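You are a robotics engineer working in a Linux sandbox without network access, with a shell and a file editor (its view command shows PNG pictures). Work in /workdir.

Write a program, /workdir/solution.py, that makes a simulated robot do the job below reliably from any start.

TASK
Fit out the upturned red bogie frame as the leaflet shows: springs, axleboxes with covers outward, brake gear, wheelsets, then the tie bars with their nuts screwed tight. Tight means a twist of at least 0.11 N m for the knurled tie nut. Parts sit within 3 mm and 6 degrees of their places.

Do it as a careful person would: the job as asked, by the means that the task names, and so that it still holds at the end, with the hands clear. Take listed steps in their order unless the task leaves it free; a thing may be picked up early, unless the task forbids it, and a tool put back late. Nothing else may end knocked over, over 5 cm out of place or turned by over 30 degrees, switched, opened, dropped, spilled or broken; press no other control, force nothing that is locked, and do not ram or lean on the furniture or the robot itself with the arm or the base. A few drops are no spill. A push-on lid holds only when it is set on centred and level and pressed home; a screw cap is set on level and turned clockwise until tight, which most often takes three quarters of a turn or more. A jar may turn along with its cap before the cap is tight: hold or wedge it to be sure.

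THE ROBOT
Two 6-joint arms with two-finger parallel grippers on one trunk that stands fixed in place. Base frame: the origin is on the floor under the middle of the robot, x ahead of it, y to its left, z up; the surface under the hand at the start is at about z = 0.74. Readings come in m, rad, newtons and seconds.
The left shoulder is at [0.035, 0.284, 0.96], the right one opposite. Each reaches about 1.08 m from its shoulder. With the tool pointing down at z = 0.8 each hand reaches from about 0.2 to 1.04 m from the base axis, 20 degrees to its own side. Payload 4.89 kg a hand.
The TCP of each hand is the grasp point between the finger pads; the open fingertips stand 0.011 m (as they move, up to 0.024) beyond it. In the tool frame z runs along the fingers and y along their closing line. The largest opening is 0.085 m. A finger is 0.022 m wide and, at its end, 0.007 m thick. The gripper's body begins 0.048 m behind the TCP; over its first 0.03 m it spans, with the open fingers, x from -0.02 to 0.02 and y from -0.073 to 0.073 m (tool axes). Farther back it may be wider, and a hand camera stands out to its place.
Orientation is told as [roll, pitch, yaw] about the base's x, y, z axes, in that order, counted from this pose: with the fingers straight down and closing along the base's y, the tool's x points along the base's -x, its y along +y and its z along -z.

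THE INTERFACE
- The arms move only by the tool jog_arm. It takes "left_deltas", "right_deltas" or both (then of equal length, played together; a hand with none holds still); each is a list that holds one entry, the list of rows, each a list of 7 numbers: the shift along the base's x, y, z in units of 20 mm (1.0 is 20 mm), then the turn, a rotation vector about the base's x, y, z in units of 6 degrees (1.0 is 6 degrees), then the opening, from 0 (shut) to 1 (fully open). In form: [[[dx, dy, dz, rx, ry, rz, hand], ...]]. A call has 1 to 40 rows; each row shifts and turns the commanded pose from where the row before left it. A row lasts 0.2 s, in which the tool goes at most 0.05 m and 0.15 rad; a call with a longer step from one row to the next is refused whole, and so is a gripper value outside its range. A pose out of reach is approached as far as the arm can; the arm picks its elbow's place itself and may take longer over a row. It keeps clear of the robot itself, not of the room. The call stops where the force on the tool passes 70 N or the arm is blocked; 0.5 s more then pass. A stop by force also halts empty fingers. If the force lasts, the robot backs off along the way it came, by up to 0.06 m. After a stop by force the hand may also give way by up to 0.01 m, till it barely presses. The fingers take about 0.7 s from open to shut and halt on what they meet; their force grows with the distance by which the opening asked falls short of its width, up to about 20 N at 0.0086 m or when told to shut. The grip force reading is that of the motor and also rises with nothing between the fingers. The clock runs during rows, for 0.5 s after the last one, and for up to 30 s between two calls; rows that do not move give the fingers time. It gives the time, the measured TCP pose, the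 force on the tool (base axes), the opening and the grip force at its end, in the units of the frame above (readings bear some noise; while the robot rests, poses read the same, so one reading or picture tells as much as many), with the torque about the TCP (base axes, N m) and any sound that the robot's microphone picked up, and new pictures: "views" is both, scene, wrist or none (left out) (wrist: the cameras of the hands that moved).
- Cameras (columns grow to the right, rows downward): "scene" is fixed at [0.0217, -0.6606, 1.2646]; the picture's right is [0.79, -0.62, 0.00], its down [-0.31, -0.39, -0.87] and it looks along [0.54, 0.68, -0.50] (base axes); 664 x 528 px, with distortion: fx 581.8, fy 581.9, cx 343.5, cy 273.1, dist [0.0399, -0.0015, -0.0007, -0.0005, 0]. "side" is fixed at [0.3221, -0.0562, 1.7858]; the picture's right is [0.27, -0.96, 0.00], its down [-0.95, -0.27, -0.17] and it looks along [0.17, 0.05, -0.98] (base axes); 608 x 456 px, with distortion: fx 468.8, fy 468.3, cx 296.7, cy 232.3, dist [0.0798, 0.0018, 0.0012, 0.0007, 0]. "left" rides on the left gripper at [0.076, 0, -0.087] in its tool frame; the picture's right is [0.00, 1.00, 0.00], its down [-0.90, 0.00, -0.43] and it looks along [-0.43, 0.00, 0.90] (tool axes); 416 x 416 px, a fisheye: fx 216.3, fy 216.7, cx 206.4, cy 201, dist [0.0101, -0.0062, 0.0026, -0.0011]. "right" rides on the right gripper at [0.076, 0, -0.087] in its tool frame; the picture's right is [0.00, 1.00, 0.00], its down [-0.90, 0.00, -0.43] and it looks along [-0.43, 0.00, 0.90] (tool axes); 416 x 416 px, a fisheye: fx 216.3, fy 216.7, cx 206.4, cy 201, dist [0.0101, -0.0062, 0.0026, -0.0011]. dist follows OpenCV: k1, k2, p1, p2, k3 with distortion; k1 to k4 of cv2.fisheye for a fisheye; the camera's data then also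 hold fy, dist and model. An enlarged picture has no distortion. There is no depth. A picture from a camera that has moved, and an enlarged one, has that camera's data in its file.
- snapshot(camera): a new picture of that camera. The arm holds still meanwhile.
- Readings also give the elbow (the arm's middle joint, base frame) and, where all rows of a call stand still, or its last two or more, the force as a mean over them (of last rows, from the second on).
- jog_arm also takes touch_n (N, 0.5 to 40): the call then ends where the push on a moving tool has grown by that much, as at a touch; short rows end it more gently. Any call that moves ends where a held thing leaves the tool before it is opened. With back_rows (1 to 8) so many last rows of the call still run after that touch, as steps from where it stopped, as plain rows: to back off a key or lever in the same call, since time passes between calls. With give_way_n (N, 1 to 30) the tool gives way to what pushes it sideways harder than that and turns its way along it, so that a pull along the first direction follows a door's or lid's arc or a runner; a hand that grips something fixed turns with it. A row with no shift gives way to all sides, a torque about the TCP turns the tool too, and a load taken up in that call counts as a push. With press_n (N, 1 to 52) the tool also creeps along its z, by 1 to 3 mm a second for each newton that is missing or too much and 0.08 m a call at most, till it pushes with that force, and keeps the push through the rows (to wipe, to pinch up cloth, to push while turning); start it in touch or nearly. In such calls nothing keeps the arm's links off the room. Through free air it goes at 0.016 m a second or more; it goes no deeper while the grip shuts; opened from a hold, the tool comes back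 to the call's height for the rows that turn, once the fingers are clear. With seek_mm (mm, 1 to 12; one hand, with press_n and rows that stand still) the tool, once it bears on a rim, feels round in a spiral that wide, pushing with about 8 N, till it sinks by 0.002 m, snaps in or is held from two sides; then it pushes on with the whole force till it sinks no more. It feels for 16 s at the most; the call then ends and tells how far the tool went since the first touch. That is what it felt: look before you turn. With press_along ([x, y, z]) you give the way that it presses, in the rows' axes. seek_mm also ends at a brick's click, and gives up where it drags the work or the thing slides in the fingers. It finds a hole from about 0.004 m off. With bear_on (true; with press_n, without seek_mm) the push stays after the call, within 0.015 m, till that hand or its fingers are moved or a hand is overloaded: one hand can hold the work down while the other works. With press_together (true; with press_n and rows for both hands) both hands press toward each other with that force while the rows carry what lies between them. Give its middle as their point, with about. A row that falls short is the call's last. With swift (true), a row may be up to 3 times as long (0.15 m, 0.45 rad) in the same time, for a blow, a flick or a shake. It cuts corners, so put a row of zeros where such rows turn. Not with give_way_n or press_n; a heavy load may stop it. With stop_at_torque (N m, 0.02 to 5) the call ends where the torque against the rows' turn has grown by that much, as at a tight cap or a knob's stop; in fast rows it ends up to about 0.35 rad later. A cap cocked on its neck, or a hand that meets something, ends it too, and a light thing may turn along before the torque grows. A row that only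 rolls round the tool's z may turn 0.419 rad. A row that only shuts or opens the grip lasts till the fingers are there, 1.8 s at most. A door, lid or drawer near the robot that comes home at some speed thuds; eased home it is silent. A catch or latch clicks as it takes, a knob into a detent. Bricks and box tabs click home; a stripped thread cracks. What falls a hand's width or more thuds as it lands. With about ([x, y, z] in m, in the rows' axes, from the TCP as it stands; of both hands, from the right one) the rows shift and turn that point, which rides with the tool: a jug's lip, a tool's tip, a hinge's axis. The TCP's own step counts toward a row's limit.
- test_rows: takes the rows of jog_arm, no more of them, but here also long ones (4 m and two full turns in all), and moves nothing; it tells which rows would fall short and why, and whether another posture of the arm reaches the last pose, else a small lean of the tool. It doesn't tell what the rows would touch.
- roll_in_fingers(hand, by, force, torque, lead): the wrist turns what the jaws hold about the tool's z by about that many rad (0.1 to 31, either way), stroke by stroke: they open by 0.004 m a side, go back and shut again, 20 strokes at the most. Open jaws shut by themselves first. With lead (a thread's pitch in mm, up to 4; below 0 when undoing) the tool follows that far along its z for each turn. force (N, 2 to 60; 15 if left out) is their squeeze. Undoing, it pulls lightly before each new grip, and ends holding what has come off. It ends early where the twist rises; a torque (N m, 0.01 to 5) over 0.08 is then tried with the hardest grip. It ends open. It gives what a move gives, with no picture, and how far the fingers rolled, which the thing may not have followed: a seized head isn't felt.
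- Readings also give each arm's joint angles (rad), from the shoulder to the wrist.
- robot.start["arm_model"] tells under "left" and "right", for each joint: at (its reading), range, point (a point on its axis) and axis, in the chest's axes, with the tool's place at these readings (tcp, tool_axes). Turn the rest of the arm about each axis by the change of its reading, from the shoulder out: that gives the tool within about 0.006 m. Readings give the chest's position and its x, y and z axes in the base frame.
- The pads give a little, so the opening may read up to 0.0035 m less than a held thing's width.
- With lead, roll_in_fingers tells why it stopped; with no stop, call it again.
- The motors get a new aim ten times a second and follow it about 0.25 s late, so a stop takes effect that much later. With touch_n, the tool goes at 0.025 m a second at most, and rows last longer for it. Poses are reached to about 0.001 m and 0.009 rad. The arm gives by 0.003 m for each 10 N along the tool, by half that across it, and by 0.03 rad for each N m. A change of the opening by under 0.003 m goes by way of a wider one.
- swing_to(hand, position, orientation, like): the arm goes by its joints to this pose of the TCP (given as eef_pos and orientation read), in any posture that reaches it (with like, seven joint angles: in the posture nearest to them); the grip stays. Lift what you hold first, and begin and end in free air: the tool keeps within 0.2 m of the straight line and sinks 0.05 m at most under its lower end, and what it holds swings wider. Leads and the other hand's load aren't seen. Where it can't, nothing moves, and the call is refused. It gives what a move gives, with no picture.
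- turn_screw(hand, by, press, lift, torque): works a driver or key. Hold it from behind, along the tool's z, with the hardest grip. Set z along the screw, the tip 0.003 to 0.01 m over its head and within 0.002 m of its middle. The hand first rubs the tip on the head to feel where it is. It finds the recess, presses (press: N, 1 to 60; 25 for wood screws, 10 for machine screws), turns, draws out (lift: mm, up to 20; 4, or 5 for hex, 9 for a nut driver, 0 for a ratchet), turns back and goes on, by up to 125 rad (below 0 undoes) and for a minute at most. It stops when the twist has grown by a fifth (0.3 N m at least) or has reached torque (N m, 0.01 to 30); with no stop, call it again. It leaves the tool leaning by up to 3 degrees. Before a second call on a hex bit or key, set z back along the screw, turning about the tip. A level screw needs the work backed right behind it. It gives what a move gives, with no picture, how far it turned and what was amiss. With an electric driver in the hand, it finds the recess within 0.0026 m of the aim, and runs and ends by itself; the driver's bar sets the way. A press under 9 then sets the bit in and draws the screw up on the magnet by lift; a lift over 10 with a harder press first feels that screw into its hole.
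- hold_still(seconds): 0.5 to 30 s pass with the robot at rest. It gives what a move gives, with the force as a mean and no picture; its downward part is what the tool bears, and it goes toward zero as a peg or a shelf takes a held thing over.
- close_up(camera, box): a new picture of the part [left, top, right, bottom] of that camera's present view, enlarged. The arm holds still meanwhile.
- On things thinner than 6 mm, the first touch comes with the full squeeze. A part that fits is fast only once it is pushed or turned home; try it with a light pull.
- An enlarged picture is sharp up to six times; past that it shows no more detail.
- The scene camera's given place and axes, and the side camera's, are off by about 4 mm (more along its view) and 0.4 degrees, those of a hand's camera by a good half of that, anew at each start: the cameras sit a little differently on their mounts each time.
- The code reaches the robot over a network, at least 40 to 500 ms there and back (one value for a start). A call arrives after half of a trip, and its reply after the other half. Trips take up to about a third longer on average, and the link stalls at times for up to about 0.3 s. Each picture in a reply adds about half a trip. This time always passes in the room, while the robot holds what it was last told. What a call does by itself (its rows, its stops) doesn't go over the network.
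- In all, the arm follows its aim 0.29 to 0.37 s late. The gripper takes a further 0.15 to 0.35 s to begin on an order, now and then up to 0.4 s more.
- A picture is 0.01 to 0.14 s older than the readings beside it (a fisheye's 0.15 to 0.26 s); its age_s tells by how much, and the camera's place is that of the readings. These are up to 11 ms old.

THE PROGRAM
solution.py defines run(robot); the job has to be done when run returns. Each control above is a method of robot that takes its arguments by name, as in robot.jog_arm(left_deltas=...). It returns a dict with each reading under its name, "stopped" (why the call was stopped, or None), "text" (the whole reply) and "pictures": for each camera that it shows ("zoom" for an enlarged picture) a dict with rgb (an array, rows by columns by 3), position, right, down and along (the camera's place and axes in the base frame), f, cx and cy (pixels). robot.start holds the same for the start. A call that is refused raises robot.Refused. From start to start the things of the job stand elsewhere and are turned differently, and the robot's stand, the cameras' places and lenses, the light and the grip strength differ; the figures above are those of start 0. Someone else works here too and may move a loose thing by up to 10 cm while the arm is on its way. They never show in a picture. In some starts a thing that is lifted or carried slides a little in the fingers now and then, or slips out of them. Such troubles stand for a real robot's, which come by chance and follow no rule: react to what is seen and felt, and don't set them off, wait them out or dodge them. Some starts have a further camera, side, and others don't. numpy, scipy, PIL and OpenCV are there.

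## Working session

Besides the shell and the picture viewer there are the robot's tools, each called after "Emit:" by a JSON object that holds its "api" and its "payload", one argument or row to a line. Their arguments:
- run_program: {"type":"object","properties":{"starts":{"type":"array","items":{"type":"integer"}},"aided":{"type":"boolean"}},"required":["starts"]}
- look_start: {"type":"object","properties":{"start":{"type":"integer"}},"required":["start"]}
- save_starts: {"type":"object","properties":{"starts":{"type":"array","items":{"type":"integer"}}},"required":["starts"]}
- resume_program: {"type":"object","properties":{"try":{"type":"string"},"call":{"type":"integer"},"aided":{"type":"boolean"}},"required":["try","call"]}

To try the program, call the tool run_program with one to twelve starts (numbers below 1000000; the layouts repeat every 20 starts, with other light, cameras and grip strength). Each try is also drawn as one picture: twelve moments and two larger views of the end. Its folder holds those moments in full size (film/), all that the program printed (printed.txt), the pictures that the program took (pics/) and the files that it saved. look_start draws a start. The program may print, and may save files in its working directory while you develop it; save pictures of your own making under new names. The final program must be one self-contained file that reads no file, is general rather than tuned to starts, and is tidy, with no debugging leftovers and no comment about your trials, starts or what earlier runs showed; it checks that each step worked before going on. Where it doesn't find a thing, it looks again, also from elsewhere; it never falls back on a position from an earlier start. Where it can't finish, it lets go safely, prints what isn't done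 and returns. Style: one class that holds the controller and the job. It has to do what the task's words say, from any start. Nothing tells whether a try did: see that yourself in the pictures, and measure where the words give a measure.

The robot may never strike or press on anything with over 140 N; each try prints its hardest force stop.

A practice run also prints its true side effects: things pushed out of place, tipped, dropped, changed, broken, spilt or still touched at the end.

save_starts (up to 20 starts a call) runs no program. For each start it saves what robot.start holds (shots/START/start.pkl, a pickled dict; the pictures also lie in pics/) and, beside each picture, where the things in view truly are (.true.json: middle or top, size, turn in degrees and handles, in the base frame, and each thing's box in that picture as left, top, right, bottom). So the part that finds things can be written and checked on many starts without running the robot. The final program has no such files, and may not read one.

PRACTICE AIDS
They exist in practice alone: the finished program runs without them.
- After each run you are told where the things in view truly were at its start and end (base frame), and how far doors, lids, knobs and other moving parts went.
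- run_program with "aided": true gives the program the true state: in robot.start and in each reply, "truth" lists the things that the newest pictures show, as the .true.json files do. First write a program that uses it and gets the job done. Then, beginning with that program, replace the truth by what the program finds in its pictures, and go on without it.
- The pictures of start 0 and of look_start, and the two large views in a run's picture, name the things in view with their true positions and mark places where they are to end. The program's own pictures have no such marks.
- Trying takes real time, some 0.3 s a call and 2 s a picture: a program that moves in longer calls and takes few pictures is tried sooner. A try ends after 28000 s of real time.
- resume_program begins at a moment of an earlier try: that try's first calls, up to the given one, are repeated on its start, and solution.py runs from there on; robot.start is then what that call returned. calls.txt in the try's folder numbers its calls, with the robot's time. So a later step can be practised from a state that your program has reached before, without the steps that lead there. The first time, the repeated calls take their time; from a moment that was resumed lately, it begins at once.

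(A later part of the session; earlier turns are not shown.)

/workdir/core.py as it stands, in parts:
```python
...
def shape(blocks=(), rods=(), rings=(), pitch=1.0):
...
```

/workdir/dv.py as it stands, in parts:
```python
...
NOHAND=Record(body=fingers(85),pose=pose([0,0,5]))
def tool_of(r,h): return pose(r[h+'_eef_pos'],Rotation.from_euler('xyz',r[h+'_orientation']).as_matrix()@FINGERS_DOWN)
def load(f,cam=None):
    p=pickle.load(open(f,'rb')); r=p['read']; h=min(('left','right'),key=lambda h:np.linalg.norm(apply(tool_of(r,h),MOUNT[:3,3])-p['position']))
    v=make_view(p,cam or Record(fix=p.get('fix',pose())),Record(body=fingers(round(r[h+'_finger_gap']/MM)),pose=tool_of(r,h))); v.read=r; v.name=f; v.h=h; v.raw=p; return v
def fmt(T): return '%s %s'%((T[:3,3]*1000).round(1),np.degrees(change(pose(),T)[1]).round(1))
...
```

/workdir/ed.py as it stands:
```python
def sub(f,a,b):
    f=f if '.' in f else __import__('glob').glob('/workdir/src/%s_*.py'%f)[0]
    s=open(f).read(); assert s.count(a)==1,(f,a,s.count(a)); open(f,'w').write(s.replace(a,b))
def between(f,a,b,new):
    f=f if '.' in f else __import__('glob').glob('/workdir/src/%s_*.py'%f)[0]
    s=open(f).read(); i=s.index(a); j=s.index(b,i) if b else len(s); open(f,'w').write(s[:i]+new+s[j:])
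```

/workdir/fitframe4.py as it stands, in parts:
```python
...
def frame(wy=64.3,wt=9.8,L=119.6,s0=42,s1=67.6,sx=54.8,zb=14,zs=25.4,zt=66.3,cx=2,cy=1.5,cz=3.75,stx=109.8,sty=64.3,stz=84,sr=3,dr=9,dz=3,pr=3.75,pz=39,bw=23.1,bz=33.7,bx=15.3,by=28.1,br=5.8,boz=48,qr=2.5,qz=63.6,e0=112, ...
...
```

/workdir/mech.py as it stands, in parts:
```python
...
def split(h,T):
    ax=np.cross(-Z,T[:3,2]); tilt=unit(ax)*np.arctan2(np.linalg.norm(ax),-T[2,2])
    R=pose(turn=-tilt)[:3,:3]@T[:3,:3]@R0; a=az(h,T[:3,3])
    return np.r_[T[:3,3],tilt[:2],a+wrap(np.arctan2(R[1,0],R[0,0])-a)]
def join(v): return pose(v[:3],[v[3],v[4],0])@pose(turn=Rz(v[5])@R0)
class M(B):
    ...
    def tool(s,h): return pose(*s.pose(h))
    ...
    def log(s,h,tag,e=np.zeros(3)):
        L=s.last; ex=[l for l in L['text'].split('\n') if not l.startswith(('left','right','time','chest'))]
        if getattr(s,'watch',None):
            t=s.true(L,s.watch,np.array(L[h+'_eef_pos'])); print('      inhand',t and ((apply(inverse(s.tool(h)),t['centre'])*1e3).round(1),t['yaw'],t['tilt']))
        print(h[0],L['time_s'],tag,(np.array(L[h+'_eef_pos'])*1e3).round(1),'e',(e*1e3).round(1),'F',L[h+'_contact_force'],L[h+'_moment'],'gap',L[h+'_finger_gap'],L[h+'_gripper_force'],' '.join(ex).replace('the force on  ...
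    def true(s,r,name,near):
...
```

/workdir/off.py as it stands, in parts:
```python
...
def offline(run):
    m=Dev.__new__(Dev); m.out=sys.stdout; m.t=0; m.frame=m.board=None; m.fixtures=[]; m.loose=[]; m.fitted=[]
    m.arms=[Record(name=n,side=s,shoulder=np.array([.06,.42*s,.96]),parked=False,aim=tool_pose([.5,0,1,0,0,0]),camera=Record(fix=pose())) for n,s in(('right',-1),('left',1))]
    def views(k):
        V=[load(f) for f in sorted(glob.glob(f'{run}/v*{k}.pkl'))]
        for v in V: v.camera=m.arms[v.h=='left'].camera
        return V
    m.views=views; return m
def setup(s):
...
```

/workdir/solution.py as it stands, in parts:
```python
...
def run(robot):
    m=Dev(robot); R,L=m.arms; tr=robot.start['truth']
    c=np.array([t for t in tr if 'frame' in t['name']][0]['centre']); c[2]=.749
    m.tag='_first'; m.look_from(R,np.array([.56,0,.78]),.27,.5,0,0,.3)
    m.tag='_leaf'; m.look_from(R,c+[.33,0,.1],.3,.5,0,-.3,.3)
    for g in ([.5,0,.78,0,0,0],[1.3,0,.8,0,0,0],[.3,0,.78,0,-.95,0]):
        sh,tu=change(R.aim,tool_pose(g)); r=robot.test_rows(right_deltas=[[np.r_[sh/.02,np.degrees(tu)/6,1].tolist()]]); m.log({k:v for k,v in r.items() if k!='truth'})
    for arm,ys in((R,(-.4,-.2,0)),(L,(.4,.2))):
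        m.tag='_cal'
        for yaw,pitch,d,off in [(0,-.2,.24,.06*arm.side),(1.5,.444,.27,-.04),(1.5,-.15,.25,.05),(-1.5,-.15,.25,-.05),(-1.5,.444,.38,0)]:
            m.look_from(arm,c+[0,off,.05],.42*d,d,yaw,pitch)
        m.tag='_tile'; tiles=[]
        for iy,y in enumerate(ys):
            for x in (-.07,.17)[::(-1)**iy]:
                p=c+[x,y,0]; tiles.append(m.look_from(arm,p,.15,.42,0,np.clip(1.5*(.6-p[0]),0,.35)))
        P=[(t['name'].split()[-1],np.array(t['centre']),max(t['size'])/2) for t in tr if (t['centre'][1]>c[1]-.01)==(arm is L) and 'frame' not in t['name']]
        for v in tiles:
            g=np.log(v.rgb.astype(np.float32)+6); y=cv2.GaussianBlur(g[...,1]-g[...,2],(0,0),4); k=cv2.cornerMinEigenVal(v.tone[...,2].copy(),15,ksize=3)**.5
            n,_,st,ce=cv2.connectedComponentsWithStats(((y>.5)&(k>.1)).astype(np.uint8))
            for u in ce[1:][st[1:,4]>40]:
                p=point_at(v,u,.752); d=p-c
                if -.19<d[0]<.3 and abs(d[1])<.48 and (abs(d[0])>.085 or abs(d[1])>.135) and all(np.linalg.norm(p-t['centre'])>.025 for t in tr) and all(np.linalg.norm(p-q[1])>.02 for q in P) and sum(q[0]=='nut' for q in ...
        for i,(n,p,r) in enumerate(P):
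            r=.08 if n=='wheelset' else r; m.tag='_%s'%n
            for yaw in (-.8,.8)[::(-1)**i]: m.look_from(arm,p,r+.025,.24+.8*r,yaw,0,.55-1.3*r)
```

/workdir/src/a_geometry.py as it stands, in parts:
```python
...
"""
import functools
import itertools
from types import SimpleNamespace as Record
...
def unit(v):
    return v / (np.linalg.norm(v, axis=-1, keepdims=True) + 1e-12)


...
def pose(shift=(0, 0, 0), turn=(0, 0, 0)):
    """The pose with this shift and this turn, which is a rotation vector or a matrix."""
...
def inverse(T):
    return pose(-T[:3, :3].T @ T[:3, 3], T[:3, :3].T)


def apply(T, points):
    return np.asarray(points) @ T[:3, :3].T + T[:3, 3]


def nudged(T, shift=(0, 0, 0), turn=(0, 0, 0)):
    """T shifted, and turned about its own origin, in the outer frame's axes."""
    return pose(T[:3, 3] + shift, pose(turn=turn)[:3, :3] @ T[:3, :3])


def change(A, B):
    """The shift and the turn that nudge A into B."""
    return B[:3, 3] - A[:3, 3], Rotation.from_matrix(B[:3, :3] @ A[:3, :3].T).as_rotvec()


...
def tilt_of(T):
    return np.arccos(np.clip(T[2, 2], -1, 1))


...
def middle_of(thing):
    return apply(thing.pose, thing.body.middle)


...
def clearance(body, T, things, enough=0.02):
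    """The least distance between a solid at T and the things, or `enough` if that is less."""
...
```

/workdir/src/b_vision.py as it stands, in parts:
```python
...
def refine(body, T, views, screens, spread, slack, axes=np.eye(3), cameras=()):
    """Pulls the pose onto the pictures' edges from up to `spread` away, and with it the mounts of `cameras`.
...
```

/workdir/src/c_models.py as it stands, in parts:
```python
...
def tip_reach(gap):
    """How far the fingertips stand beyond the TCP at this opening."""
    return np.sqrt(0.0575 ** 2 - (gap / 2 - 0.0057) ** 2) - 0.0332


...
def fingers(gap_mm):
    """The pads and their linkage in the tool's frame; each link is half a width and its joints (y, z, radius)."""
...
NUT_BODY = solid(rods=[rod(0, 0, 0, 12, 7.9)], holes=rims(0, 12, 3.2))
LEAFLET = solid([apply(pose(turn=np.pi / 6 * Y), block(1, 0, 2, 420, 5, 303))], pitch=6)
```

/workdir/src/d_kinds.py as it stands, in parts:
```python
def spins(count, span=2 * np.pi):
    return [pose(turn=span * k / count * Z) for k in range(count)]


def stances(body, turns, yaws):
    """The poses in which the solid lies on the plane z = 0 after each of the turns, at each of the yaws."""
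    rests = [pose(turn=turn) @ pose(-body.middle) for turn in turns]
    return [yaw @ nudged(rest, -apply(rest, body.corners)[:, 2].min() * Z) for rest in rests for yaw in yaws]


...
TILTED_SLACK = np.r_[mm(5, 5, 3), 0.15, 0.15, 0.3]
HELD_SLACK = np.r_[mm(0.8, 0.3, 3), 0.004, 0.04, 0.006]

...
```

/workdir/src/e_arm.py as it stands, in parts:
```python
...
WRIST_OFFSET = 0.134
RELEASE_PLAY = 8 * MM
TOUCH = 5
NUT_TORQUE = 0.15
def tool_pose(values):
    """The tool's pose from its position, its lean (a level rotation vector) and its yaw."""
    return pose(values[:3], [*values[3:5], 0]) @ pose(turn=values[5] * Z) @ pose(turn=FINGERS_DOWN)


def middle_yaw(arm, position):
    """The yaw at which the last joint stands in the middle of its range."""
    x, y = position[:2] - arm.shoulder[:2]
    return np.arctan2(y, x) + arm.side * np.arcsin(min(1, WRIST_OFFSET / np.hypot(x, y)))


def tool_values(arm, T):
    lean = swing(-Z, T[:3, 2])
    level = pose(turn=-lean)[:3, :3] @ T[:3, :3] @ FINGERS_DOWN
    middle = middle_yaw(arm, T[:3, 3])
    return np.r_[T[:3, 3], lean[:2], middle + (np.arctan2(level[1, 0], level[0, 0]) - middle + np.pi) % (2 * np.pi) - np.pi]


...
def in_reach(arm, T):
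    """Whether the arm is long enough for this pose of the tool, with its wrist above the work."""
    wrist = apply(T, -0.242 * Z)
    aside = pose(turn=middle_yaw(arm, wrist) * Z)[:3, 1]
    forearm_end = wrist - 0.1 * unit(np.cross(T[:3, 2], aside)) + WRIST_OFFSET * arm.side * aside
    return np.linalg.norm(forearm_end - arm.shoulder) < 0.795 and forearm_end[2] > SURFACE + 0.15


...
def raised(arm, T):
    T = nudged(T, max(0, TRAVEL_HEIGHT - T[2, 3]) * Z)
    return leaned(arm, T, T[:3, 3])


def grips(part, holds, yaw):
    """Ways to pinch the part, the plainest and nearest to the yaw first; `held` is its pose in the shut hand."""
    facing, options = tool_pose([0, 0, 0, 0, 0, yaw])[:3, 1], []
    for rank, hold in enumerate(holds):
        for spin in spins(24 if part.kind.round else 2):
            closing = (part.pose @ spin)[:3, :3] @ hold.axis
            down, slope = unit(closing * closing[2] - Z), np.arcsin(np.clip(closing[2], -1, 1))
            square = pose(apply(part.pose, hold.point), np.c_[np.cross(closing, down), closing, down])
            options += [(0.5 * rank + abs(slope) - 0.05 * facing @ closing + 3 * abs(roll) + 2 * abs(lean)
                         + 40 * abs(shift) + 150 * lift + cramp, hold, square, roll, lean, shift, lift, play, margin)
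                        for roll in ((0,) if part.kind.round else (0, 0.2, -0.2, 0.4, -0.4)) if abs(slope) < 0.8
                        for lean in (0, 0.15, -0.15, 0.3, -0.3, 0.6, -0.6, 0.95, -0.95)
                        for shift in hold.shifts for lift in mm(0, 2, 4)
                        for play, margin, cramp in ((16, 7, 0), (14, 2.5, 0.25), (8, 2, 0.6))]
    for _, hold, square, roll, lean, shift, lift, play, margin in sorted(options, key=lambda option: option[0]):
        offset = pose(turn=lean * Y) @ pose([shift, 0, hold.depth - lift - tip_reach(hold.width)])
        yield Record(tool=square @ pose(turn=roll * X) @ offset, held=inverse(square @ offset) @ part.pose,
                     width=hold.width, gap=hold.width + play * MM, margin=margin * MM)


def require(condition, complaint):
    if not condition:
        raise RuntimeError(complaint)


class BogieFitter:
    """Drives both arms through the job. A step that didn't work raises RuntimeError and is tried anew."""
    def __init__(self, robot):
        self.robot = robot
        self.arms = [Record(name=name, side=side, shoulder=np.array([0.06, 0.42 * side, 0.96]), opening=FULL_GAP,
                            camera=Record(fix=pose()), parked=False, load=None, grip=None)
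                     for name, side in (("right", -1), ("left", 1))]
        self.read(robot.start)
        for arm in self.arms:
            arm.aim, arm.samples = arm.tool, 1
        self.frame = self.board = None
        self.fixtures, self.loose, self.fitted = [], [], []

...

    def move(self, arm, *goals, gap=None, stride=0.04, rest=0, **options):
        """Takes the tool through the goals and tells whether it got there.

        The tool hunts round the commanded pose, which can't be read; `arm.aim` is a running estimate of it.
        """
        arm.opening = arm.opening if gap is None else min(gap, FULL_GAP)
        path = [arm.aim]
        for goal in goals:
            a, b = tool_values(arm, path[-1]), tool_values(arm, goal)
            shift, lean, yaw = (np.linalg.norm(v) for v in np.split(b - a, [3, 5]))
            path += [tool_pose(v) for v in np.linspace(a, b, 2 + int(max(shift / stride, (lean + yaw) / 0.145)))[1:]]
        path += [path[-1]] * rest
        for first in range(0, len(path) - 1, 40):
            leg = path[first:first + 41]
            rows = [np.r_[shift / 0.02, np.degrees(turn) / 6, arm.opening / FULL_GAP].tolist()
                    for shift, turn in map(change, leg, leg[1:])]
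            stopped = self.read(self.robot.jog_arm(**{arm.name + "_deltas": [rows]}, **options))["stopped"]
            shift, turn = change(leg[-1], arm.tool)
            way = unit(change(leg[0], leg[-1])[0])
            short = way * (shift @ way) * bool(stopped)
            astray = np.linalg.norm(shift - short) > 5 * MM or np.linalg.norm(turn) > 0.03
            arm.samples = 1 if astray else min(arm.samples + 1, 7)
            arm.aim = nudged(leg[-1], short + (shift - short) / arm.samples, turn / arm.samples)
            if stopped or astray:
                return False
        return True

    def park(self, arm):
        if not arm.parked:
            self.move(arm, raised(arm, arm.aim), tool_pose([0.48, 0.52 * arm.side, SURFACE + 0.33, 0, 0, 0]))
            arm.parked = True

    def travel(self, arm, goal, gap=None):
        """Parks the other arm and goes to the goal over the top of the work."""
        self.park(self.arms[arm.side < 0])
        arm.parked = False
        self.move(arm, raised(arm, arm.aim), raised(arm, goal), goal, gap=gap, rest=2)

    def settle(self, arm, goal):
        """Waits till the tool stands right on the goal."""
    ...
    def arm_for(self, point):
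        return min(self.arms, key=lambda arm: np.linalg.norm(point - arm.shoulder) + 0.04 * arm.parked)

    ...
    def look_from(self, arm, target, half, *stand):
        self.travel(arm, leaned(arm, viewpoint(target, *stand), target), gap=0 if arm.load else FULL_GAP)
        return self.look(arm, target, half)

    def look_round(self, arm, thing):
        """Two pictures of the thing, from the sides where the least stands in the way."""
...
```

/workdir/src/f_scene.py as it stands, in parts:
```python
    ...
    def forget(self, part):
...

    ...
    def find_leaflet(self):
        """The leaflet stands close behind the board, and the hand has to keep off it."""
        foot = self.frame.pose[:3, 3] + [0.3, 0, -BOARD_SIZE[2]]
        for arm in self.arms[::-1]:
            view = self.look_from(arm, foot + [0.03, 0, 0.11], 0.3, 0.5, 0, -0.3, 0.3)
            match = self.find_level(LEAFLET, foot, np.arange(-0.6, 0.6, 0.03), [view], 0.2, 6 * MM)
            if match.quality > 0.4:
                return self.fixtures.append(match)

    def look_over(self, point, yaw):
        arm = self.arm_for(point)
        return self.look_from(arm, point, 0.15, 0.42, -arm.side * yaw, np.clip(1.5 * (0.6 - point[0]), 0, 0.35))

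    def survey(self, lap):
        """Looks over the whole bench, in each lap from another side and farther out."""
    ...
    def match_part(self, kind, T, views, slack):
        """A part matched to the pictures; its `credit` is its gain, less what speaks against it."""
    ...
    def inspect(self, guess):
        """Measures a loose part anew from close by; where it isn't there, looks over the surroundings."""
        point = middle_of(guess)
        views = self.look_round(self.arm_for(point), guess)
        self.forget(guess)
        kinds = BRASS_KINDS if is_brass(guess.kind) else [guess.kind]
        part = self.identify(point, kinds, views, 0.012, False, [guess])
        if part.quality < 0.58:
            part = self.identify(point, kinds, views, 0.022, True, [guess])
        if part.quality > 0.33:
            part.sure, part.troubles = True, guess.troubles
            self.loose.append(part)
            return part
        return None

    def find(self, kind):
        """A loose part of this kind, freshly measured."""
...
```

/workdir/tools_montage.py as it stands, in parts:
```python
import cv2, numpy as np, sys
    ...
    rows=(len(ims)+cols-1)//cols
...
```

```bash
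cd /workdir && python - <<'EOF'
from ed import *
sub('c','apply(pose(turn=np.pi / 6 * Y), block','apply(pose(5.5 * MM * Z, np.pi / 6 * Y), block')
sub('f','if part.quality > 0.33:','if part.quality > 0.38:')
between('e','    def move(','    def park(','''    def move(self, arm, *goals, gap=None, stride=0.04, rest=0, **options):
        """Takes the tool through the goals and tells whether it got there.

        The tool hunts round the commanded pose, which can't be read; `arm.aim` is a running estimate of it.
        """
        arm.opening = arm.opening if gap is None else min(gap, FULL_GAP)
        path = path_through(arm, goals, stride, 0.145)
        path += [path[-1]] * rest
        for first in range(0, len(path) - 1, 40):
            leg = path[first:first + 41]
            stopped = self.read(self.robot.jog_arm(**rows_along(arm, leg), **options))["stopped"]
            shift, turn = change(leg[-1], arm.tool)
            way = unit(change(leg[0], leg[-1])[0])
            short = way * (shift @ way) * bool(stopped)
            astray = np.linalg.norm(shift - short) > 5 * MM or np.linalg.norm(turn) > 0.03
            arm.samples = 1 if astray else min(arm.samples + 1, 7)
            arm.aim = nudged(leg[-1], short + (shift - short) / arm.samples, turn / arm.samples)
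            if stopped or astray:
                return False
        return True

    def can_pass(self, arm, *goals):
        """Asks the robot whether the arm gets through these poses without meeting the robot itself."""
        return "fall short" not in self.robot.test_rows(**rows_along(arm, path_through(arm, goals, 0.3, 0.8)))["text"]

''')
sub('e','def grips(','''def path_through(arm, goals, stride, twist):
    """Poses from the arm's aim through the goals, no farther apart than `stride` and `twist`."""
    path = [arm.aim]
    for goal in goals:
        a, b = tool_values(arm, path[-1]), tool_values(arm, goal)
        shift, lean, yaw = (np.linalg.norm(v) for v in np.split(b - a, [3, 5]))
        path += [tool_pose(v) for v in np.linspace(a, b, 2 + int(max(shift / stride, (lean + yaw) / twist)))[1:]]
    return path


def rows_along(arm, path):
    return {arm.name + "_deltas": [[np.r_[shift / 0.02, np.degrees(turn) / 6, arm.opening / FULL_GAP].tolist()
                                    for shift, turn in map(change, path, path[1:])]]}


def grips(''')
EOF
cat > src/g_plan.py <<'EOF'

    # ------------------------------------------------------------------------------------------------ planning

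    def room_at(self, arm, T, gaps, things, enough):
        """How far the hand stays from the things with the tool at T; negative where it can't be there."""
        if not in_reach(arm, T) or abs(tool_values(arm, T)[5] - middle_yaw(arm, T[:3, 3])) > 2.75:
            return -1
        sunk_board = Record(body=BOARD, pose=nudged(self.board.pose, (MM - enough) * Z))
        for body in *(fingers(round(gap / MM)) for gap in gaps), HOUSING:
            if enough < 0 or apply(T, body.corners)[:, 2].min() < self.board.pose[2, 3] + MM:
                return -1
            enough = clearance(body, T, [sunk_board, *things], enough)
        return enough

    def best_target(self, arm, grip, targets, most_lean, things):
        """Of these poses for the gripped part, the one with most room for the hand and the least turn, if any."""
        best, yaw = (-np.inf, None), tool_values(arm, grip.tool)[5]
        for target, T in zip(targets, targets @ inverse(grip.held)):
            if -T[2, 2] > np.cos(most_lean):
                room = self.room_at(arm, T, (grip.width, grip.width + RELEASE_PLAY), things, 4 * MM)
                worth = room / MM - abs(tool_values(arm, T)[5] - yaw)
                if room > MM and worth > best[0]:
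                    best = worth, target
        return best[1]

    def plan(self, part, holds, targets, most_lean):
        """The plainest grip that takes the part to one of the target poses, with its `arm` and `target`, if any."""
        things, nearest = self.things(but=part), self.arm_for(middle_of(part))
        for arm in (nearest, self.arms[nearest.side < 0]) if len(targets) else ():
            yaw = middle_yaw(arm, middle_of(part))
            possible = (grip for grip in grips(part, holds, yaw)
                        if -(targets[:, 2, :3] @ grip.held[2, :3]).min() > np.cos(most_lean)
                        and self.room_at(arm, grip.tool, (grip.gap, grip.width), things, grip.margin) >= grip.margin)
            for grip in itertools.islice(possible, 25):
                grip.arm, grip.target = arm, self.best_target(arm, grip, targets, most_lean, things)
                if grip.target is None:
                    continue
                ends = grip.tool, grip.target @ inverse(grip.held)
                self.park(self.arms[arm.side < 0])
                if self.can_pass(arm, *(T for end in ends for T in (raised(arm, end), end, raised(arm, end)))):
                    return grip
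        return None

    def resting_places(self, part, turns):
        """Poses of the part just above the nearest clear stretches of the board."""
        things, on_board = self.things(but=part), apply(inverse(self.board.pose), middle_of(part))
        spots = sorted(itertools.product(np.arange(-0.12, 0.13, 0.03), np.arange(-0.36, 0.37, 0.03)),
                       key=lambda spot: np.linalg.norm(spot - on_board[:2] * [0.5, 0.9]))
        poses, places = stances(part.body, turns, spins(12)), []
        for room, spot in itertools.product((0.05, 0.03, 0.012), spots):
            for T in pose([*spot, BOARD_SIZE[2] + DROP]) @ poses if len(places) < 3 * len(poses) else ():
                if ((abs(apply(T, part.body.corners)[:, :2]) < BOARD_SIZE[:2] - 0.01).all()
                        and clearance(part.body, self.board.pose @ T, things, room) >= room):
                    places.append(self.board.pose @ T)
        return np.array([place @ twin for place in places for twin in part.kind.twins[[0, -1]]])
EOF
cat > src/h_handle.py <<'EOF'

    # ------------------------------------------------------------------------------------------------ handling

    def holds(self, arm):
        return bool(arm.load) and abs(arm.gap - arm.grip.width) < 3 * MM

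    def pick(self, part, grip):
        arm, in_part = grip.arm, inverse(part.pose) @ grip.tool
        self.travel(arm, grip.tool @ pose(-STAND_OFF * Z), gap=grip.gap)
        view = self.look(arm, middle_of(part), part.body.radius + 0.02)
        match = refine(part.body, part.pose, [view], self.things(but=part), 1.5 * MM, np.r_[mm(1, 1, 0.1), 1e-3, 1e-3, 0.02])
        require(match.quality > 0.35, f"the {part.kind.name} is no longer where it was")
        goal = grip.tool = match.pose @ in_part
        self.move(arm, goal @ pose(-0.7 * STAND_OFF * Z), touch_n=TOUCH)
        self.settle(arm, goal @ pose(-0.7 * STAND_OFF * Z))
        self.move(arm, goal, stride=4 * MM, rest=1, touch_n=TOUCH)
        require(np.linalg.norm(change(arm.tool, goal)[0]) < 3 * MM, f"the fingers met something by the {part.kind.name}")
        self.move(arm, gap=0, rest=2)
        require(abs(arm.gap - grip.width) < 2.2 * MM, f"the fingers didn't shut squarely on the {part.kind.name}")
        grip.held = pose(apply(inverse(arm.tool), goal[:3, 3]) * [1, 0, 1]) @ grip.held
        arm.load, arm.grip = part, grip
        self.forget(part)

    def release(self, arm, gap):
        """Takes the push off, opens the fingers a little and draws them straight back."""
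        self.move(arm, nudged(arm.aim, max(0, arm.tool[2, 3] - arm.aim[2, 3]) * Z))
        self.move(arm, gap=gap, rest=2)
        arm.load = None
        back = arm.aim @ pose(-0.02 * Z)
        self.move(arm, back, raised(arm, back), stride=0.02)

    def set_down(self, arm, target):
        part, goal = arm.load, target @ inverse(arm.grip.held)
        self.travel(arm, nudged(goal, 0.015 * Z))
        require(self.holds(arm), f"the {part.kind.name} slipped out")
        self.settle(arm, nudged(goal, 0.015 * Z))
        self.move(arm, nudged(goal, -(DROP + 4 * MM) * Z), stride=2 * MM, touch_n=3)
        self.release(arm, arm.grip.gap)
        part.pose, part.sure = nudged(target, -DROP * Z), False
        self.loose.append(part)

    def relocate(self, part):
        """Takes a part that can't be fitted as it lies to a clear spot, and sets it upright or nearer to that."""
        sides = [turn for turn in part.kind.tumbles if np.linalg.norm(turn) < 2]
        for turns in filter(None, ([0 * X], sides, part.kind.tumbles)):
            if grip := self.plan(part, part.kind.holds, self.resting_places(part, turns), 1.0):
                self.pick(part, grip)
                return self.set_down(grip.arm, grip.target)
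        raise RuntimeError(f"the {part.kind.name} can't be gripped where it lies")

    def look_at_load(self, arm):
        """Measures how the part sits in the fingers now, and trues the frame's pose on the same pictures."""
        part, grip = arm.load, arm.grip
        part.pose = arm.tool @ grip.held
        ends = apply(part.pose, part.body.middle + 0.9 * part.body.radius * np.array([X, -X]))
        aims = [middle_of(part), max(ends, key=lambda end: end @ arm.tool[:3, 0])]
        views = [self.look(arm, aim, 0.055) for aim in aims[:1 + int(part.body.radius > 0.04)]]
        match = max((refine(part.body, arm.tool @ nudged(grip.held, slide * Z, pitch * Y), views, [], MM, HELD_SLACK,
                            arm.tool[:3, :3])
                     for slide in mm(0, -3, 3, 6, 9) for pitch in (0, -0.06, 0.06)), key=lambda match: match.gain)
        require(match.quality > 0.3, f"the {part.kind.name} has shifted in the fingers")
        part.pose, grip.held = match.pose, inverse(arm.tool) @ match.pose
        return self.follow_frame(views, [part])

    def insert(self, arm, seat):
        """Lowers the held part into its seat; where it catches on the way, lifts it and measures again."""
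        part, kind = arm.load, arm.load.kind

        def tool_at(height):
            return self.frame.pose @ nudged(seat, height * Z) @ inverse(arm.grip.held)

        hover = HOVER_HEIGHT - apply(seat, part.body.corners)[:, 2].min()
        self.travel(arm, tool_at(hover))
        for miss in 0.7 * MM * np.array([0 * X, 0 * X, *AROUND]):
            require(self.holds(arm), f"the {kind.name} slipped out")
            if not self.look_at_load(arm):
                self.find_frame([arm])
                self.travel(arm, tool_at(hover))
                self.look_at_load(arm)
            for gate, stride in zip(kind.gates, mm(5, 2)):
                if not self.move(arm, nudged(tool_at(gate), miss), stride=stride, rest=1, touch_n=TOUCH):
                    break
                self.settle(arm, nudged(tool_at(gate), miss))
            else:
                self.move(arm, nudged(tool_at(kind.proud - 3 * MM), miss), stride=2 * MM, touch_n=TOUCH)
            require(self.holds(arm), f"the {kind.name} slipped out")
            if arm.tool[2, 3] < tool_at(kind.proud + 2.5 * MM)[2, 3]:
                return self.release(arm, arm.grip.width + RELEASE_PLAY)
            self.move(arm, tool_at(hover), stride=0.01, rest=2)
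        raise RuntimeError(f"the {kind.name} doesn't go into its place")

    def part_in(self, kind, seat):
        """The part in this seat with its `height` over it, if it sits rightly; one that doesn't counts as loose."""
        place = Record(body=kind.body, pose=self.frame.pose @ seat)
        arm = min(self.arms, key=lambda arm: arm.parked)
        views = self.look_round(arm, place)
        if not self.follow_frame(views, [place]):
            self.find_frame([arm])
            place.pose = self.frame.pose @ seat
            views = self.look_round(arm, place)
        self.loose = [part for part in self.loose if np.linalg.norm(middle_of(part) - middle_of(place)) > 0.02]
        part = max((self.match_part(kind, self.frame.pose @ seat @ pose(height * Z) @ spin, views, SEATED_SLACK)
                    for height in np.arange(0, kind.gates[-1], 3 * MM) for spin in spins(4 if kind.body.wire else 1)),
                   key=lambda match: match.gain)
        *aside, part.height = apply(inverse(self.frame.pose @ seat), middle_of(part)) - kind.body.middle
        if part.quality < 0.35:
            return None
        if np.hypot(*aside) < 2.5 * MM and part.height < kind.proud + 2.5 * MM and tilt_of(part.pose) < 0.1:
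            part.seat = seat
            return part
        self.loose.append(part)
        return None

    def tighten(self, nut):
        """Takes the nut anew, square on its stud, and runs it down till the twist rises."""
        arm, stud = min(self.arms, key=lambda arm: arm.parked), (self.frame.pose @ nut.seat)[:3, 3]
        goal = tool_pose([*stud + (nut.height + 2.5 * MM + tip_reach(15 * MM)) * Z, 0, 0, middle_yaw(arm, stud)])
        self.travel(arm, nudged(goal, 0.02 * Z), gap=0.03)
        self.settle(arm, nudged(goal, 0.02 * Z))
        self.move(arm, goal, stride=4 * MM, rest=1, touch_n=TOUCH)
        self.settle(arm, goal)
        for _ in range(6):
            reply = self.read(self.robot.roll_in_fingers(hand=arm.name, by=31, lead=1, torque=NUT_TORQUE))
            arm.aim, arm.samples = arm.tool, 1
            if reply["stopped"]:
                break
        self.release(arm, 0.03)
        require("twist" in (reply["stopped"] or ""), "the nut didn't come tight")
        nut = self.part_in(NUT, nut.seat)
        require(nut and nut.height < 1.5 * MM, "the nut isn't down on the tie bar")

    # ------------------------------------------------------------------------------------------------ the steps

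    def bring(self, kind, seat):
        """Puts a loose part of this kind into the seat."""
        for _ in range(4):
            part = self.wanted = self.find(kind)
            if grip := self.plan(part, kind.holds[:1], self.frame.pose @ seat @ kind.twins, 0.35):
                self.pick(part, grip)
                return self.insert(grip.arm, inverse(self.frame.pose) @ grip.target)
            self.relocate(part)
        raise RuntimeError(f"the {kind.name} can't be brought into a grip for fitting")

    def free_hands(self):
        """Sets down what a hand still holds, and lifts the open hands off the work."""
        for arm in self.arms:
            if arm.load and arm.gap > 3 * MM:
                arm.grip.width, arm.grip.tool, arm.load.pose = arm.gap, arm.tool, arm.tool @ arm.grip.held
                for turns in filter(None, ([0 * X], arm.load.kind.tumbles)):
                    target = self.best_target(arm, arm.grip, self.resting_places(arm.load, turns), 1.0, self.things())
                    if target is not None:
                        self.set_down(arm, target)
                        break
            if not arm.parked and (not arm.load or arm.gap < 3 * MM):
                self.release(arm, max(arm.opening, arm.gap + RELEASE_PLAY * (arm.opening == 0)))

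    def recover(self):
        """After a trouble: frees the hands and looks again round the part that gave it and over the frame."""
        lost = [arm.tool[:3, 3] for arm in self.arms if arm.load and arm.gap < 3 * MM]
        self.free_hands()
        if part := self.wanted:
            self.wanted = None
            part.troubles += 1
            if any(part is other for other in self.loose) and self.inspect(part):
                return
            for x, y, _ in *lost, middle_of(part):
                self.scan([self.look_over(np.array([x, y, SURFACE]), yaw) for yaw in (0, 1.5)], thorough=True)

    def fit(self, kind, seat):
        """Fills one seat, and sees that it is done."""
        for attempt in range(8):
            try:
                if attempt:
                    self.recover()
                if not (part := attempt and self.part_in(kind, seat)):
                    self.bring(kind, seat)
                    require(part := self.part_in(kind, seat), f"the {kind.name} isn't seen in its place")
                if kind is NUT:
                    self.tighten(part)
                return self.fitted.append(part)
            except (RuntimeError, self.robot.Refused) as trouble:
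                print(f"Trying again: {trouble}.")
        raise RuntimeError(f"a {kind.name} couldn't be fitted")

    def run(self):
        try:
            self.find_frame(self.arms, [arm.camera for arm in self.arms])
            self.find_leaflet()
            for lap in range(3):
                if not self.board:
                    self.survey(lap)
            require(self.board, "the board wasn't found")
            self.fixtures += [Record(body=CHOCKS, pose=part.pose) for part in self.loose if part.kind is WHEELSET]
            for kind in KINDS:
                for seat in kind.seats:
                    self.fit(kind, seat)
        except (RuntimeError, self.robot.Refused) as trouble:
            left = {kind.name: len(kind.seats) - sum(part.kind is kind for part in self.fitted) for kind in KINDS}
            print(f"Stopped: {trouble}. Not fitted:", ", ".join(f"{n} x {name}" for name, n in left.items() if n))
            with contextlib.suppress(RuntimeError, self.robot.Refused):
                self.free_hands()
        for arm in self.arms:
            self.park(arm)


def run(robot):
    BogieFitter(robot).run()
EOF
python - <<'EOF'
from ed import *
sub('a','import functools\n','import contextlib\nimport functools\n')
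sub('e','RELEASE_PLAY = 8 * MM\n','HOVER_HEIGHT = 0.1\nSTAND_OFF = 0.035\nDROP = 8 * MM\nRELEASE_PLAY = 8 * MM\n')
sub('e','self.frame = self.board = None','self.frame = self.board = self.wanted = None')
sub('d','HELD_SLACK =','SEATED_SLACK = np.r_[mm(2, 2, 2), 0.03, 0.03, 0.1]\nHELD_SLACK =')
sub('f','''self.look_from(arm, foot + [0.03, 0, 0.11]''','''self.look_from(arm, foot + [0.03, 0, 0.11]''')
EOF
cat > dev.py <<'EOF'
from dv import *
import dv,traceback
class Dev(BogieFitter):
    def __init__(s,robot):
        s.out=open('log.txt','w',buffering=1); s.n=0; s.t=0; s.calls=0; s.truth=robot.start.get('truth'); s.tag=''; super().__init__(robot)
        dv.print=lambda *a:(s.log('!!',*a),print('%.0f'%s.t,*a))
    def log(s,*a): print('%6.1f'%s.t,*a,file=s.out)
    def read(s,r):
        s.last=r; s.t=r['time_s']; s.truth=r.get('truth') or s.truth
        if sys._getframe(1).f_code.co_name=='tighten': s.log('ROLL',[(np.array(r[h+'_eef_pos'])*1e3).round(1) for h in('left','right') if r[h+'_eef_pos'][2]<.9],r['stopped'],[l for l in r['text'].split('\n') if not l.startswith(('left_','right_','time','chest'))])
        return super().read(r)
    def move(s,arm,*goals,**kw):
        ok=super().move(arm,*goals,**kw); f=sys._getframe(1); nm=f.f_code.co_name
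        if nm in('travel','settle'): nm=f.f_back.f_code.co_name+'>'+nm[0]
        e=change(goals[-1] if goals else arm.aim,arm.tool); st=s.last['stopped']
        s.log('  mv',arm.name[0],nm,ok,(arm.tool[:3,3]*1e3).round(1),tool_values(arm,arm.tool)[3:].round(2),'e',(e[0]*1e3).round(1),'%.3f'%np.linalg.norm(e[1]),'gap %.1f'%(arm.gap*1e3),s.last[arm.name+'_contact_force'],'' if ok else 'TOUCH' if st and 'as much as was asked' in st else 'STOP '+str([l for l in s.last['text'].split('\n') if not l.startswith(('left_','right_','time','chest'))]))
        return ok
    def state(s): return dict(frame=s.frame and s.frame.pose,board=s.board and s.board.pose,fixtures=[(f.body is LEAFLET,f.pose) for f in s.fixtures],loose=[(p.kind.name,p.pose) for p in s.loose],fitted=[(p.kind.name,p.seat) for p in s.fitted],fix=[a.camera.fix for a in s.arms],load=[a.load and (a.load.kind.name,a.grip.held) for a in s.arms])
    def look(s,arm,target,half):
        v=super().look(arm,target,half); f=sys._getframe(1)
        while f.f_code.co_name in('look_from','look_round','look_over','<listcomp>','<genexpr>'): f=f.f_back
        s.n+=1; v.name='v%03d_%s%s'%(s.n,f.f_code.co_name,s.tag); A=v.given
        pickle.dump(dict(rgb=v.rgb,f=v.f,cx=v.centre[0],cy=v.centre[1],position=A[:3,3],right=A[:3,0],down=A[:3,1],along=A[:3,2],fix=arm.camera.fix,target=target,state=s.state(),
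             read={k:x for k,x in s.last.items() if k.startswith(('left_','right_'))}),open(v.name+'.pkl','wb'))
        s.log('  pic',v.name,v.rgb.shape[:2]); return v
    def show(s,p): return '%s q%.2f %s tilt %.0f'%(p.kind.name,p.quality,(middle_of(p)*1e3).round(1),np.degrees(tilt_of(p.pose)))
    def find_level(s,body,*a):
        m=super().find_level(body,*a); s.log('LEVEL',fmt(m.pose),'q%.2f'%m.quality); return m
    def find_frame(s,*a):
        super().find_frame(*a); s.log('FRAME',fmt(s.frame.pose),'q%.2f'%s.frame.quality,[fmt(a.camera.fix) for a in s.arms]); s.frame0=s.frame.pose
    def spy(s,fn,*a):
        got=[]; old=dv.refine
        def r(*x,**k): got.append(old(*x,**k)); return got[-1]
        dv.refine=r
        try: return fn(*a),got
        finally: dv.refine=old; s.got=got
    def follow_frame(s,*a):
        ok,got=s.spy(super().follow_frame,*a); m=max(got,key=lambda m:m.quality); d=change(s.frame0,m.pose)
        s.log(' follow',ok,'q%.2f'%m.quality,(d[0]*1e3).round(1),'%.2f'%np.degrees(d[1][2])); return ok
    def look_at_load(s,arm):
        h=arm.grip.held
        try: return s.spy(super().look_at_load,arm)[0]
        finally:
            m=max([m for m in s.got if m.body is not FRAME],key=lambda m:m.gain); d=change(h,arm.grip.held if arm.grip.held is not h else inverse(arm.tool)@m.pose); s.log(' held',arm.load.kind.name,'q%.2f'%m.quality,(d[0]*1e3).round(1),np.degrees(d[1]).round(1))
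    def scan(s,*a,**k):
        n=len(s.loose); t=time.process_time(); super().scan(*a,**k); s.log('SCAN',[sum(p.kind is k for p in s.loose) for k in KINDS],'cpu %.0f'%(time.process_time()-t),[s.show(p) for p in s.loose[n:]] if n else '')
    def identify(s,*a):
        m=super().identify(*a)
        if a[3]: s.log(' ident',s.show(m))
        return m
    def plan(s,part,*a):
        t=time.process_time(); g=super().plan(part,*a)
        s.log(' plan',part.kind.name,g and (g.arm.name,tool_values(g.arm,g.tool)[3:].round(2),tool_values(g.arm,g.target@inverse(g.held))[3:].round(2),(apply(g.held,part.body.middle)*1e3).round(1),'gap %.0f margin %.1f'%(g.gap*1e3,g.margin*1e3)),'cpu %.1f'%(time.process_time()-t)); return g
    def can_pass(s,*a):
        ok=super().can_pass(*a)
        if not ok: s.log('  cannot pass')
        return ok
    def pick(s,part,grip):
        try: s.spy(super().pick,part,grip)
        finally:
            if s.got: m=s.got[0]; d=change(part.pose,m.pose); s.log(' pregrasp',part.kind.name,'q%.2f'%m.quality,(d[0]*1e3).round(1),np.degrees(d[1]).round(1))
    def part_in(s,kind,seat):
        p,got=s.spy(super().part_in,kind,seat); m=p or max([m for m in got if m.body is kind.body],key=lambda m:m.gain); d=inverse(s.frame.pose@seat)@m.pose
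        s.log('SEAT',kind.name,bool(p),'q%.2f'%m.quality,((apply(d,kind.body.middle)-kind.body.middle)*1e3).round(1),'tilt %.1f'%np.degrees(tilt_of(d)),'cpu %.0f'%time.process_time()); return p
    def restore(s,S):
        K={k.name:k for k in KINDS}; s.frame=Record(body=FRAME,pose=S['frame']); s.frame0=S['frame']; s.board=Record(body=BOARD,pose=S['board']); s.fixtures=[Record(body=LEAFLET if l else CHOCKS,pose=T) for l,T in S['fixtures']]
        s.loose=[Record(kind=K[n],body=K[n].body,pose=T,quality=.5,sure=False,troubles=0) for n,T in S['loose']]; s.fitted=[Record(kind=K[n],body=K[n].body,seat=T,pose=S['frame']@T) for n,T in S['fitted']]
        for a,f in zip(s.arms,S['fix']): a.camera.fix=f
def run(robot):
    m=Dev(robot)
    try: m.run(); m.log('END',len(m.fitted)); print('fitted',len(m.fitted))
    except Exception: m.log(traceback.format_exc()); raise
EOF
cat > stub.py <<'EOF'
import sys; sys.path.insert(0,'/workdir')
from dev import run
EOF
cat > build.py <<'EOF'
import glob
open('/workdir/solution.py','w').write(''.join(open(f).read() for f in sorted(glob.glob('/workdir/src/*.py'))))
EOF
cat > t10.py <<'EOF'
from off import *
K={k.name:k for k in KINDS}
for s in map(int,sys.argv[1:]):
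    m=setup(s); m.park=lambda a:0; m.can_pass=lambda *a:True; m.log=lambda *a:0
    m.loose=[Record(kind=K[n],body=K[n].body,pose=T) for n,T in pickle.load(open(f'tmp/loose{s}.pkl','rb'))]; t0=time.time()
    m.fixtures+=[Record(body=CHOCKS, pose=part.pose) for part in m.loose if part.kind is WHEELSET]
    for k in KINDS:
        for seat in k.seats:
            p=[p for p in m.loose if p.kind is k][0]; t=time.time()
            g=m.plan(p,k.holds[:1],m.frame.pose@seat@k.twins,.35); how='direct'
            if not g: how='RELOC'; g=m.plan(p,k.holds,m.resting_places(p,[0*X]),1.0)
            if not g or how!='direct' or g.margin<.005 or -g.tool[2,2]<.999 or time.time()-t>1: print(s,m.show(Record(quality=0,**vars(p))),how,g and (g.arm.name,tool_values(g.arm,g.tool)[3:].round(2).tolist(),tool_values(g.arm,g.target@inverse(g.held))[3:].round(2).tolist(),(apply(g.held,p.body.middle)*1e3).round(1).tolist(),'gap %.0f margin %.1f'%(g.gap*1e3,g.margin*1e3)),'%.1fs'%(time.time()-t))
            m.forget(p); p.seat=seat; p.pose=m.frame.pose@seat; m.fitted.append(p)
    print('total',time.time()-t0)
EOF
python t10.py 4 5 6 7 > tmp/o1 2>&1 & python t10.py 8 13 17 > tmp/o2 2>&1; wait; cat tmp/o1 tmp/o2
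```

```text
4 axlebox q0.00 [ 690.7 -358.7  755.6] tilt 26 direct ('right', [0.36, 0.19, 0.49], [-0.21, -0.0, 1.57], [-0.0, -0.5, 20.1], 'gap 39 margin 7.0') 0.0s
4 axlebox q0.00 [ 514.4 -365.4  754.9] tilt 16 direct ('right', [0.05, 0.1, 1.12], [-0.26, -0.0, 1.57], [-0.0, 0.6, 20.1], 'gap 39 margin 7.0') 0.0s
4 tie bar q0.00 [840.7 284.  748.3] tilt 0 direct ('left', [0.0, -0.0, -1.49], [-0.0, -0.0, -1.57], [0.0, 0.0, 23.9], 'gap 26 margin 2.5') 0.0s
total 1.5768280029296875
5 brake beam q0.00 [532.6 328.9 761.8] tilt 0 direct ('left', [0.0, -0.0, -0.16], [-0.0, -0.0, -0.0], [-0.0, -2.2, 13.5], 'gap 26 margin 2.5') 0.0s
5 brake link q0.00 [ 439.8 -114.2  754.5] tilt 0 direct ('right', [0.1, -0.17, -1.04], [-0.0, -0.0, -1.57], [-6.0, 0.0, 23.0], 'gap 27 margin 2.5') 0.7s
total 2.0830845832824707
6 brake beam q0.00 [650.5 240.2 761.3] tilt 0 direct ('left', [0.0, -0.0, -1.45], [0.0, -0.0, -0.0], [-0.0, -2.2, 13.5], 'gap 26 margin 2.5') 0.0s
6 tie bar q0.00 [673.6 -16.5 757.2] tilt 0 direct ('right', [0.01, 0.2, 1.53], [-0.0, 0.0, 1.57], [-0.0, -0.0, 23.9], 'gap 26 margin 2.5') 0.1s
6 nut q0.00 [ 423.1 -305.2  747.3] tilt 90 RELOC ('right', [0.08, -0.59, 0.13], [-0.25, 0.94, 0.26], [-0.0, 0.0, 24.3], 'gap 31 margin 7.0') 0.9s
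total 2.8999874591827393
7 spring q0.00 [ 820.9 -367.7  749.1] tilt 0 direct ('right', [-0.0, -0.0, -1.57], [-0.0, 0.0, -1.87], [-0.0, 0.0, 20.3], 'gap 28 margin 2.5') 0.7s
7 axlebox q0.00 [ 878.3 -236.5  755.3] tilt 19 direct ('right', [0.15, 0.25, 1.04], [0.15, -0.05, 1.27], [0.0, 0.6, 20.1], 'gap 39 margin 7.0') 0.0s
7 axlebox q0.00 [ 528.6 -270.3  756.9] tilt 29 direct ('right', [0.16, -0.31, -0.66], [0.24, -0.07, -1.87], [-0.0, -0.6, 20.1], 'gap 37 margin 2.5') 0.0s
7 brake beam q0.00 [525.1 270.7 758.5] tilt 20 direct ('left', [0.07, -0.34, -1.36], [0.02, 0.07, -0.3], [0.5, -2.2, 13.6], 'gap 26 margin 2.5') 0.0s
7 brake beam q0.00 [655.4 440.5 762. ] tilt 0 RELOC ('left', [-0.0, -0.0, 0.03], [0.0, -0.0, 1.05], [-0.0, -2.3, 13.5], 'gap 28 margin 7.0') 4.7s
total 7.3580896854400635
8 spring q0.00 [ 417.9 -321.5  746.2] tilt 90 RELOC ('right', [0.0, 0.6, -0.01], [0.69, -0.69, 0.79], [-6.0, -0.0, 22.3], 'gap 30 margin 7.0') 0.6s
8 axlebox q0.00 [427.8 -89.5 756.4] tilt 30 direct ('right', [-0.27, -0.29, 0.83], [0.34, 0.0, -1.57], [-0.0, 0.5, 20.1], 'gap 37 margin 2.5') 0.0s
8 axlebox q0.00 [434.4  97.5 759.2] tilt 0 direct ('left', [-0.12, -0.09, -0.94], [-0.15, -0.0, -1.57], [0.0, -0.5, 20.1], 'gap 37 margin 2.5') 0.1s
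8 brake beam q0.00 [767.3 280.9 761. ] tilt 11 direct ('left', [-0.08, 0.06, -0.65], [-0.0, 0.16, -3.14], [13.0, -2.3, 13.6], 'gap 28 margin 7.0') 0.2s
total 2.901658296585083
13 spring q0.00 [ 527.4 -309.8  749.1] tilt 0 direct ('right', [-0.01, -0.15, -0.06], [-0.15, 0.01, -1.62], [-3.0, -0.0, 24.3], 'gap 28 margin 2.5') 10.1s
13 axlebox q0.00 [ 520.  -131.   753.8] tilt 29 direct ('right', [-0.23, -0.45, 1.11], [0.0, -0.0, 1.52], [0.0, 0.6, 24.1], 'gap 39 margin 7.0') 0.0s
13 brake link q0.00 [ 872.1 -296.2  752.2] tilt 20 direct ('right', [0.17, 0.14, 0.68], [0.27, -0.01, 1.52], [6.0, -0.0, 21.0], 'gap 27 margin 2.5') 0.1s
13 tie bar q0.00 [903.7   3.9 748.3] tilt 0 direct ('left', [0.01, -0.2, -1.55], [0.0, -0.0, -1.62], [-0.0, -0.0, 23.9], 'gap 28 margin 7.0') 0.0s
13 nut q0.00 [ 879.6 -116.7  747.8] tilt 90 RELOC ('right', [0.07, -0.6, 0.11], [0.84, 0.49, -1.05], [6.0, 0.0, 22.3], 'gap 29 margin 2.5') 0.7s
total 12.097848415374756
17 spring q0.00 [ 383.3 -357.2  749.3] tilt 0 direct ('right', [0.0, 0.0, 1.1], [0.0, 0.0, 1.57], [-3.0, 0.0, 20.3], 'gap 28 margin 2.5') 1.2s
17 axlebox q0.00 [ 490.9 -368.9  754.3] tilt 16 direct ('right', [0.15, -0.12, -0.69], [-0.2, 0.0, -1.57], [0.0, -0.6, 20.1], 'gap 39 margin 7.0') 0.0s
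17 axlebox q0.00 [ 721.6 -273.2  757.3] tilt 30 direct ('right', [0.01, 0.3, 0.01], [0.22, -0.0, 1.57], [0.0, -0.5, 20.1], 'gap 39 margin 7.0') 0.0s
17 brake link q0.00 [ 673.  -360.6  751.3] tilt 18 direct ('right', [0.15, 0.16, 0.81], [-0.22, 0.0, 1.57], [-6.0, -0.0, 23.0], 'gap 29 margin 7.0') 0.1s
17 tie bar q0.00 [632.  112.9 757.5] tilt 0 direct ('left', [0.03, 0.2, -1.72], [-0.0, 0.0, -1.57], [0.0, 0.0, 23.9], 'gap 28 margin 7.0') 0.2s
total 2.674456834793091
```

```bash
cd /workdir && python - <<'EOF'
from ed import *
sub('e','''    facing, options = tool_pose([0, 0, 0, 0, 0, yaw])[:3, 1], []
''','''    facing, options = tool_pose([0, 0, 0, 0, 0, yaw])[:3, 1], []
    up = part.pose[:3, 2] if tilt_of(part.pose) < 0.7 else Z
''')
sub('e','unit(closing * closing[2] - Z)','unit(closing * (closing @ up) - up)')
sub('g','def resting_places(self, part, turns):','def resting_places(self, part, turns, headings):')
sub('g','stances(part.body, turns, spins(12))','stances(part.body, turns, headings)')
between('h','    def relocate(','    def look_at_load','''    def relocate(self, part, seat):
        """Takes a part that can't be fitted as it lies to a clear spot, and turns it as far toward fitting as it goes."""
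        heading = pose(turn=(self.frame.pose @ seat)[:3, :3]) @ pose(turn=-Z)
        sides = [turn for turn in part.kind.tumbles if np.linalg.norm(turn) < 2]
        for turns, headings in [([0 * X], heading @ spins(5, 2.5)), ([0 * X], spins(12)), (sides, spins(12)),
                                (part.kind.tumbles, spins(12))]:
            if turns and (grip := self.plan(part, part.kind.holds, self.resting_places(part, turns, headings), 1.0)):
                self.pick(part, grip)
                return self.set_down(grip.arm, grip.target)
        raise RuntimeError(f"the {part.kind.name} can't be gripped where it lies")

''')
sub('h','self.relocate(part)','self.relocate(part, seat)')
sub('h','''                    target = self.best_target(arm, arm.grip, self.resting_places(arm.load, turns), 1.0, self.things())
                    if target is not None:
''','''                    places = self.resting_places(arm.load, turns, spins(12))
                    if (target := self.best_target(arm, arm.grip, places, 1.0, self.things())) is not None:
''')
sub('dev.py',"dv.print=lambda *a:(s.log('!!',*a),print('%.0f'%s.t,*a))","dv.print=s.trouble; s.troubles=0")
sub('dev.py',"    def log(s","""    def trouble(s,*a):
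        s.log('!!',*a); print('%.0f'%s.t,*a); s.troubles+=1
        if s.troubles>=LIMIT[0]: raise SystemExit
    def log(s""")
sub('dev.py',"class Dev(","LIMIT=[99]\nclass Dev(")
sub('dev.py',"    except Exception: m.log","    except SystemExit: m.log('ABORT')\n    except Exception: m.log")
sub('dev.py',"        ok=super().move(","        if os.path.exists('/workdir/STOP'): raise SystemExit\n        ok=super().move(")
EOF
python t10.py 7 8 | cut -c1-190; cp stub.py solution.py; echo "import dev; dev.LIMIT[0]=4" >> solution.py
```

```text
7 spring q0.00 [ 820.9 -367.7  749.1] tilt 0 direct ('right', [0.0, -0.0, -1.57], [-0.0, -0.0, -1.87], [-0.0, 0.0, 20.3], 'gap 28 margin 2.5') 0.8s
7 axlebox q0.00 [ 878.3 -236.5  755.3] tilt 19 direct ('right', [0.14, 0.26, 1.04], [0.14, -0.04, 1.27], [0.0, 0.5, 20.1], 'gap 39 margin 7.0') 0.0s
7 axlebox q0.00 [ 528.6 -270.3  756.9] tilt 29 direct ('right', [-0.0, -0.5, -0.7], [-0.0, -0.0, -1.87], [-0.0, -0.6, 20.1], 'gap 39 margin 7.0') 0.0s
7 brake beam q0.00 [525.1 270.7 758.5] tilt 20 direct ('left', [-0.0, -0.36, -1.37], [-0.0, -0.0, -0.3], [-0.0, -2.3, 13.5], 'gap 28 margin 7.0') 0.1sTraceback (most recent call last):
  File "/workdir/t10.py", line 11, in <module>
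    if not g: how='RELOC'; g=m.plan(p,k.holds,m.resting_places(p,[0*X]),1.0)
                                              ~~~~~~~~~~~~~~~~^^^^^^^^^
TypeError: BogieFitter.resting_places() missing 1 required positional argument: 'headings'
```

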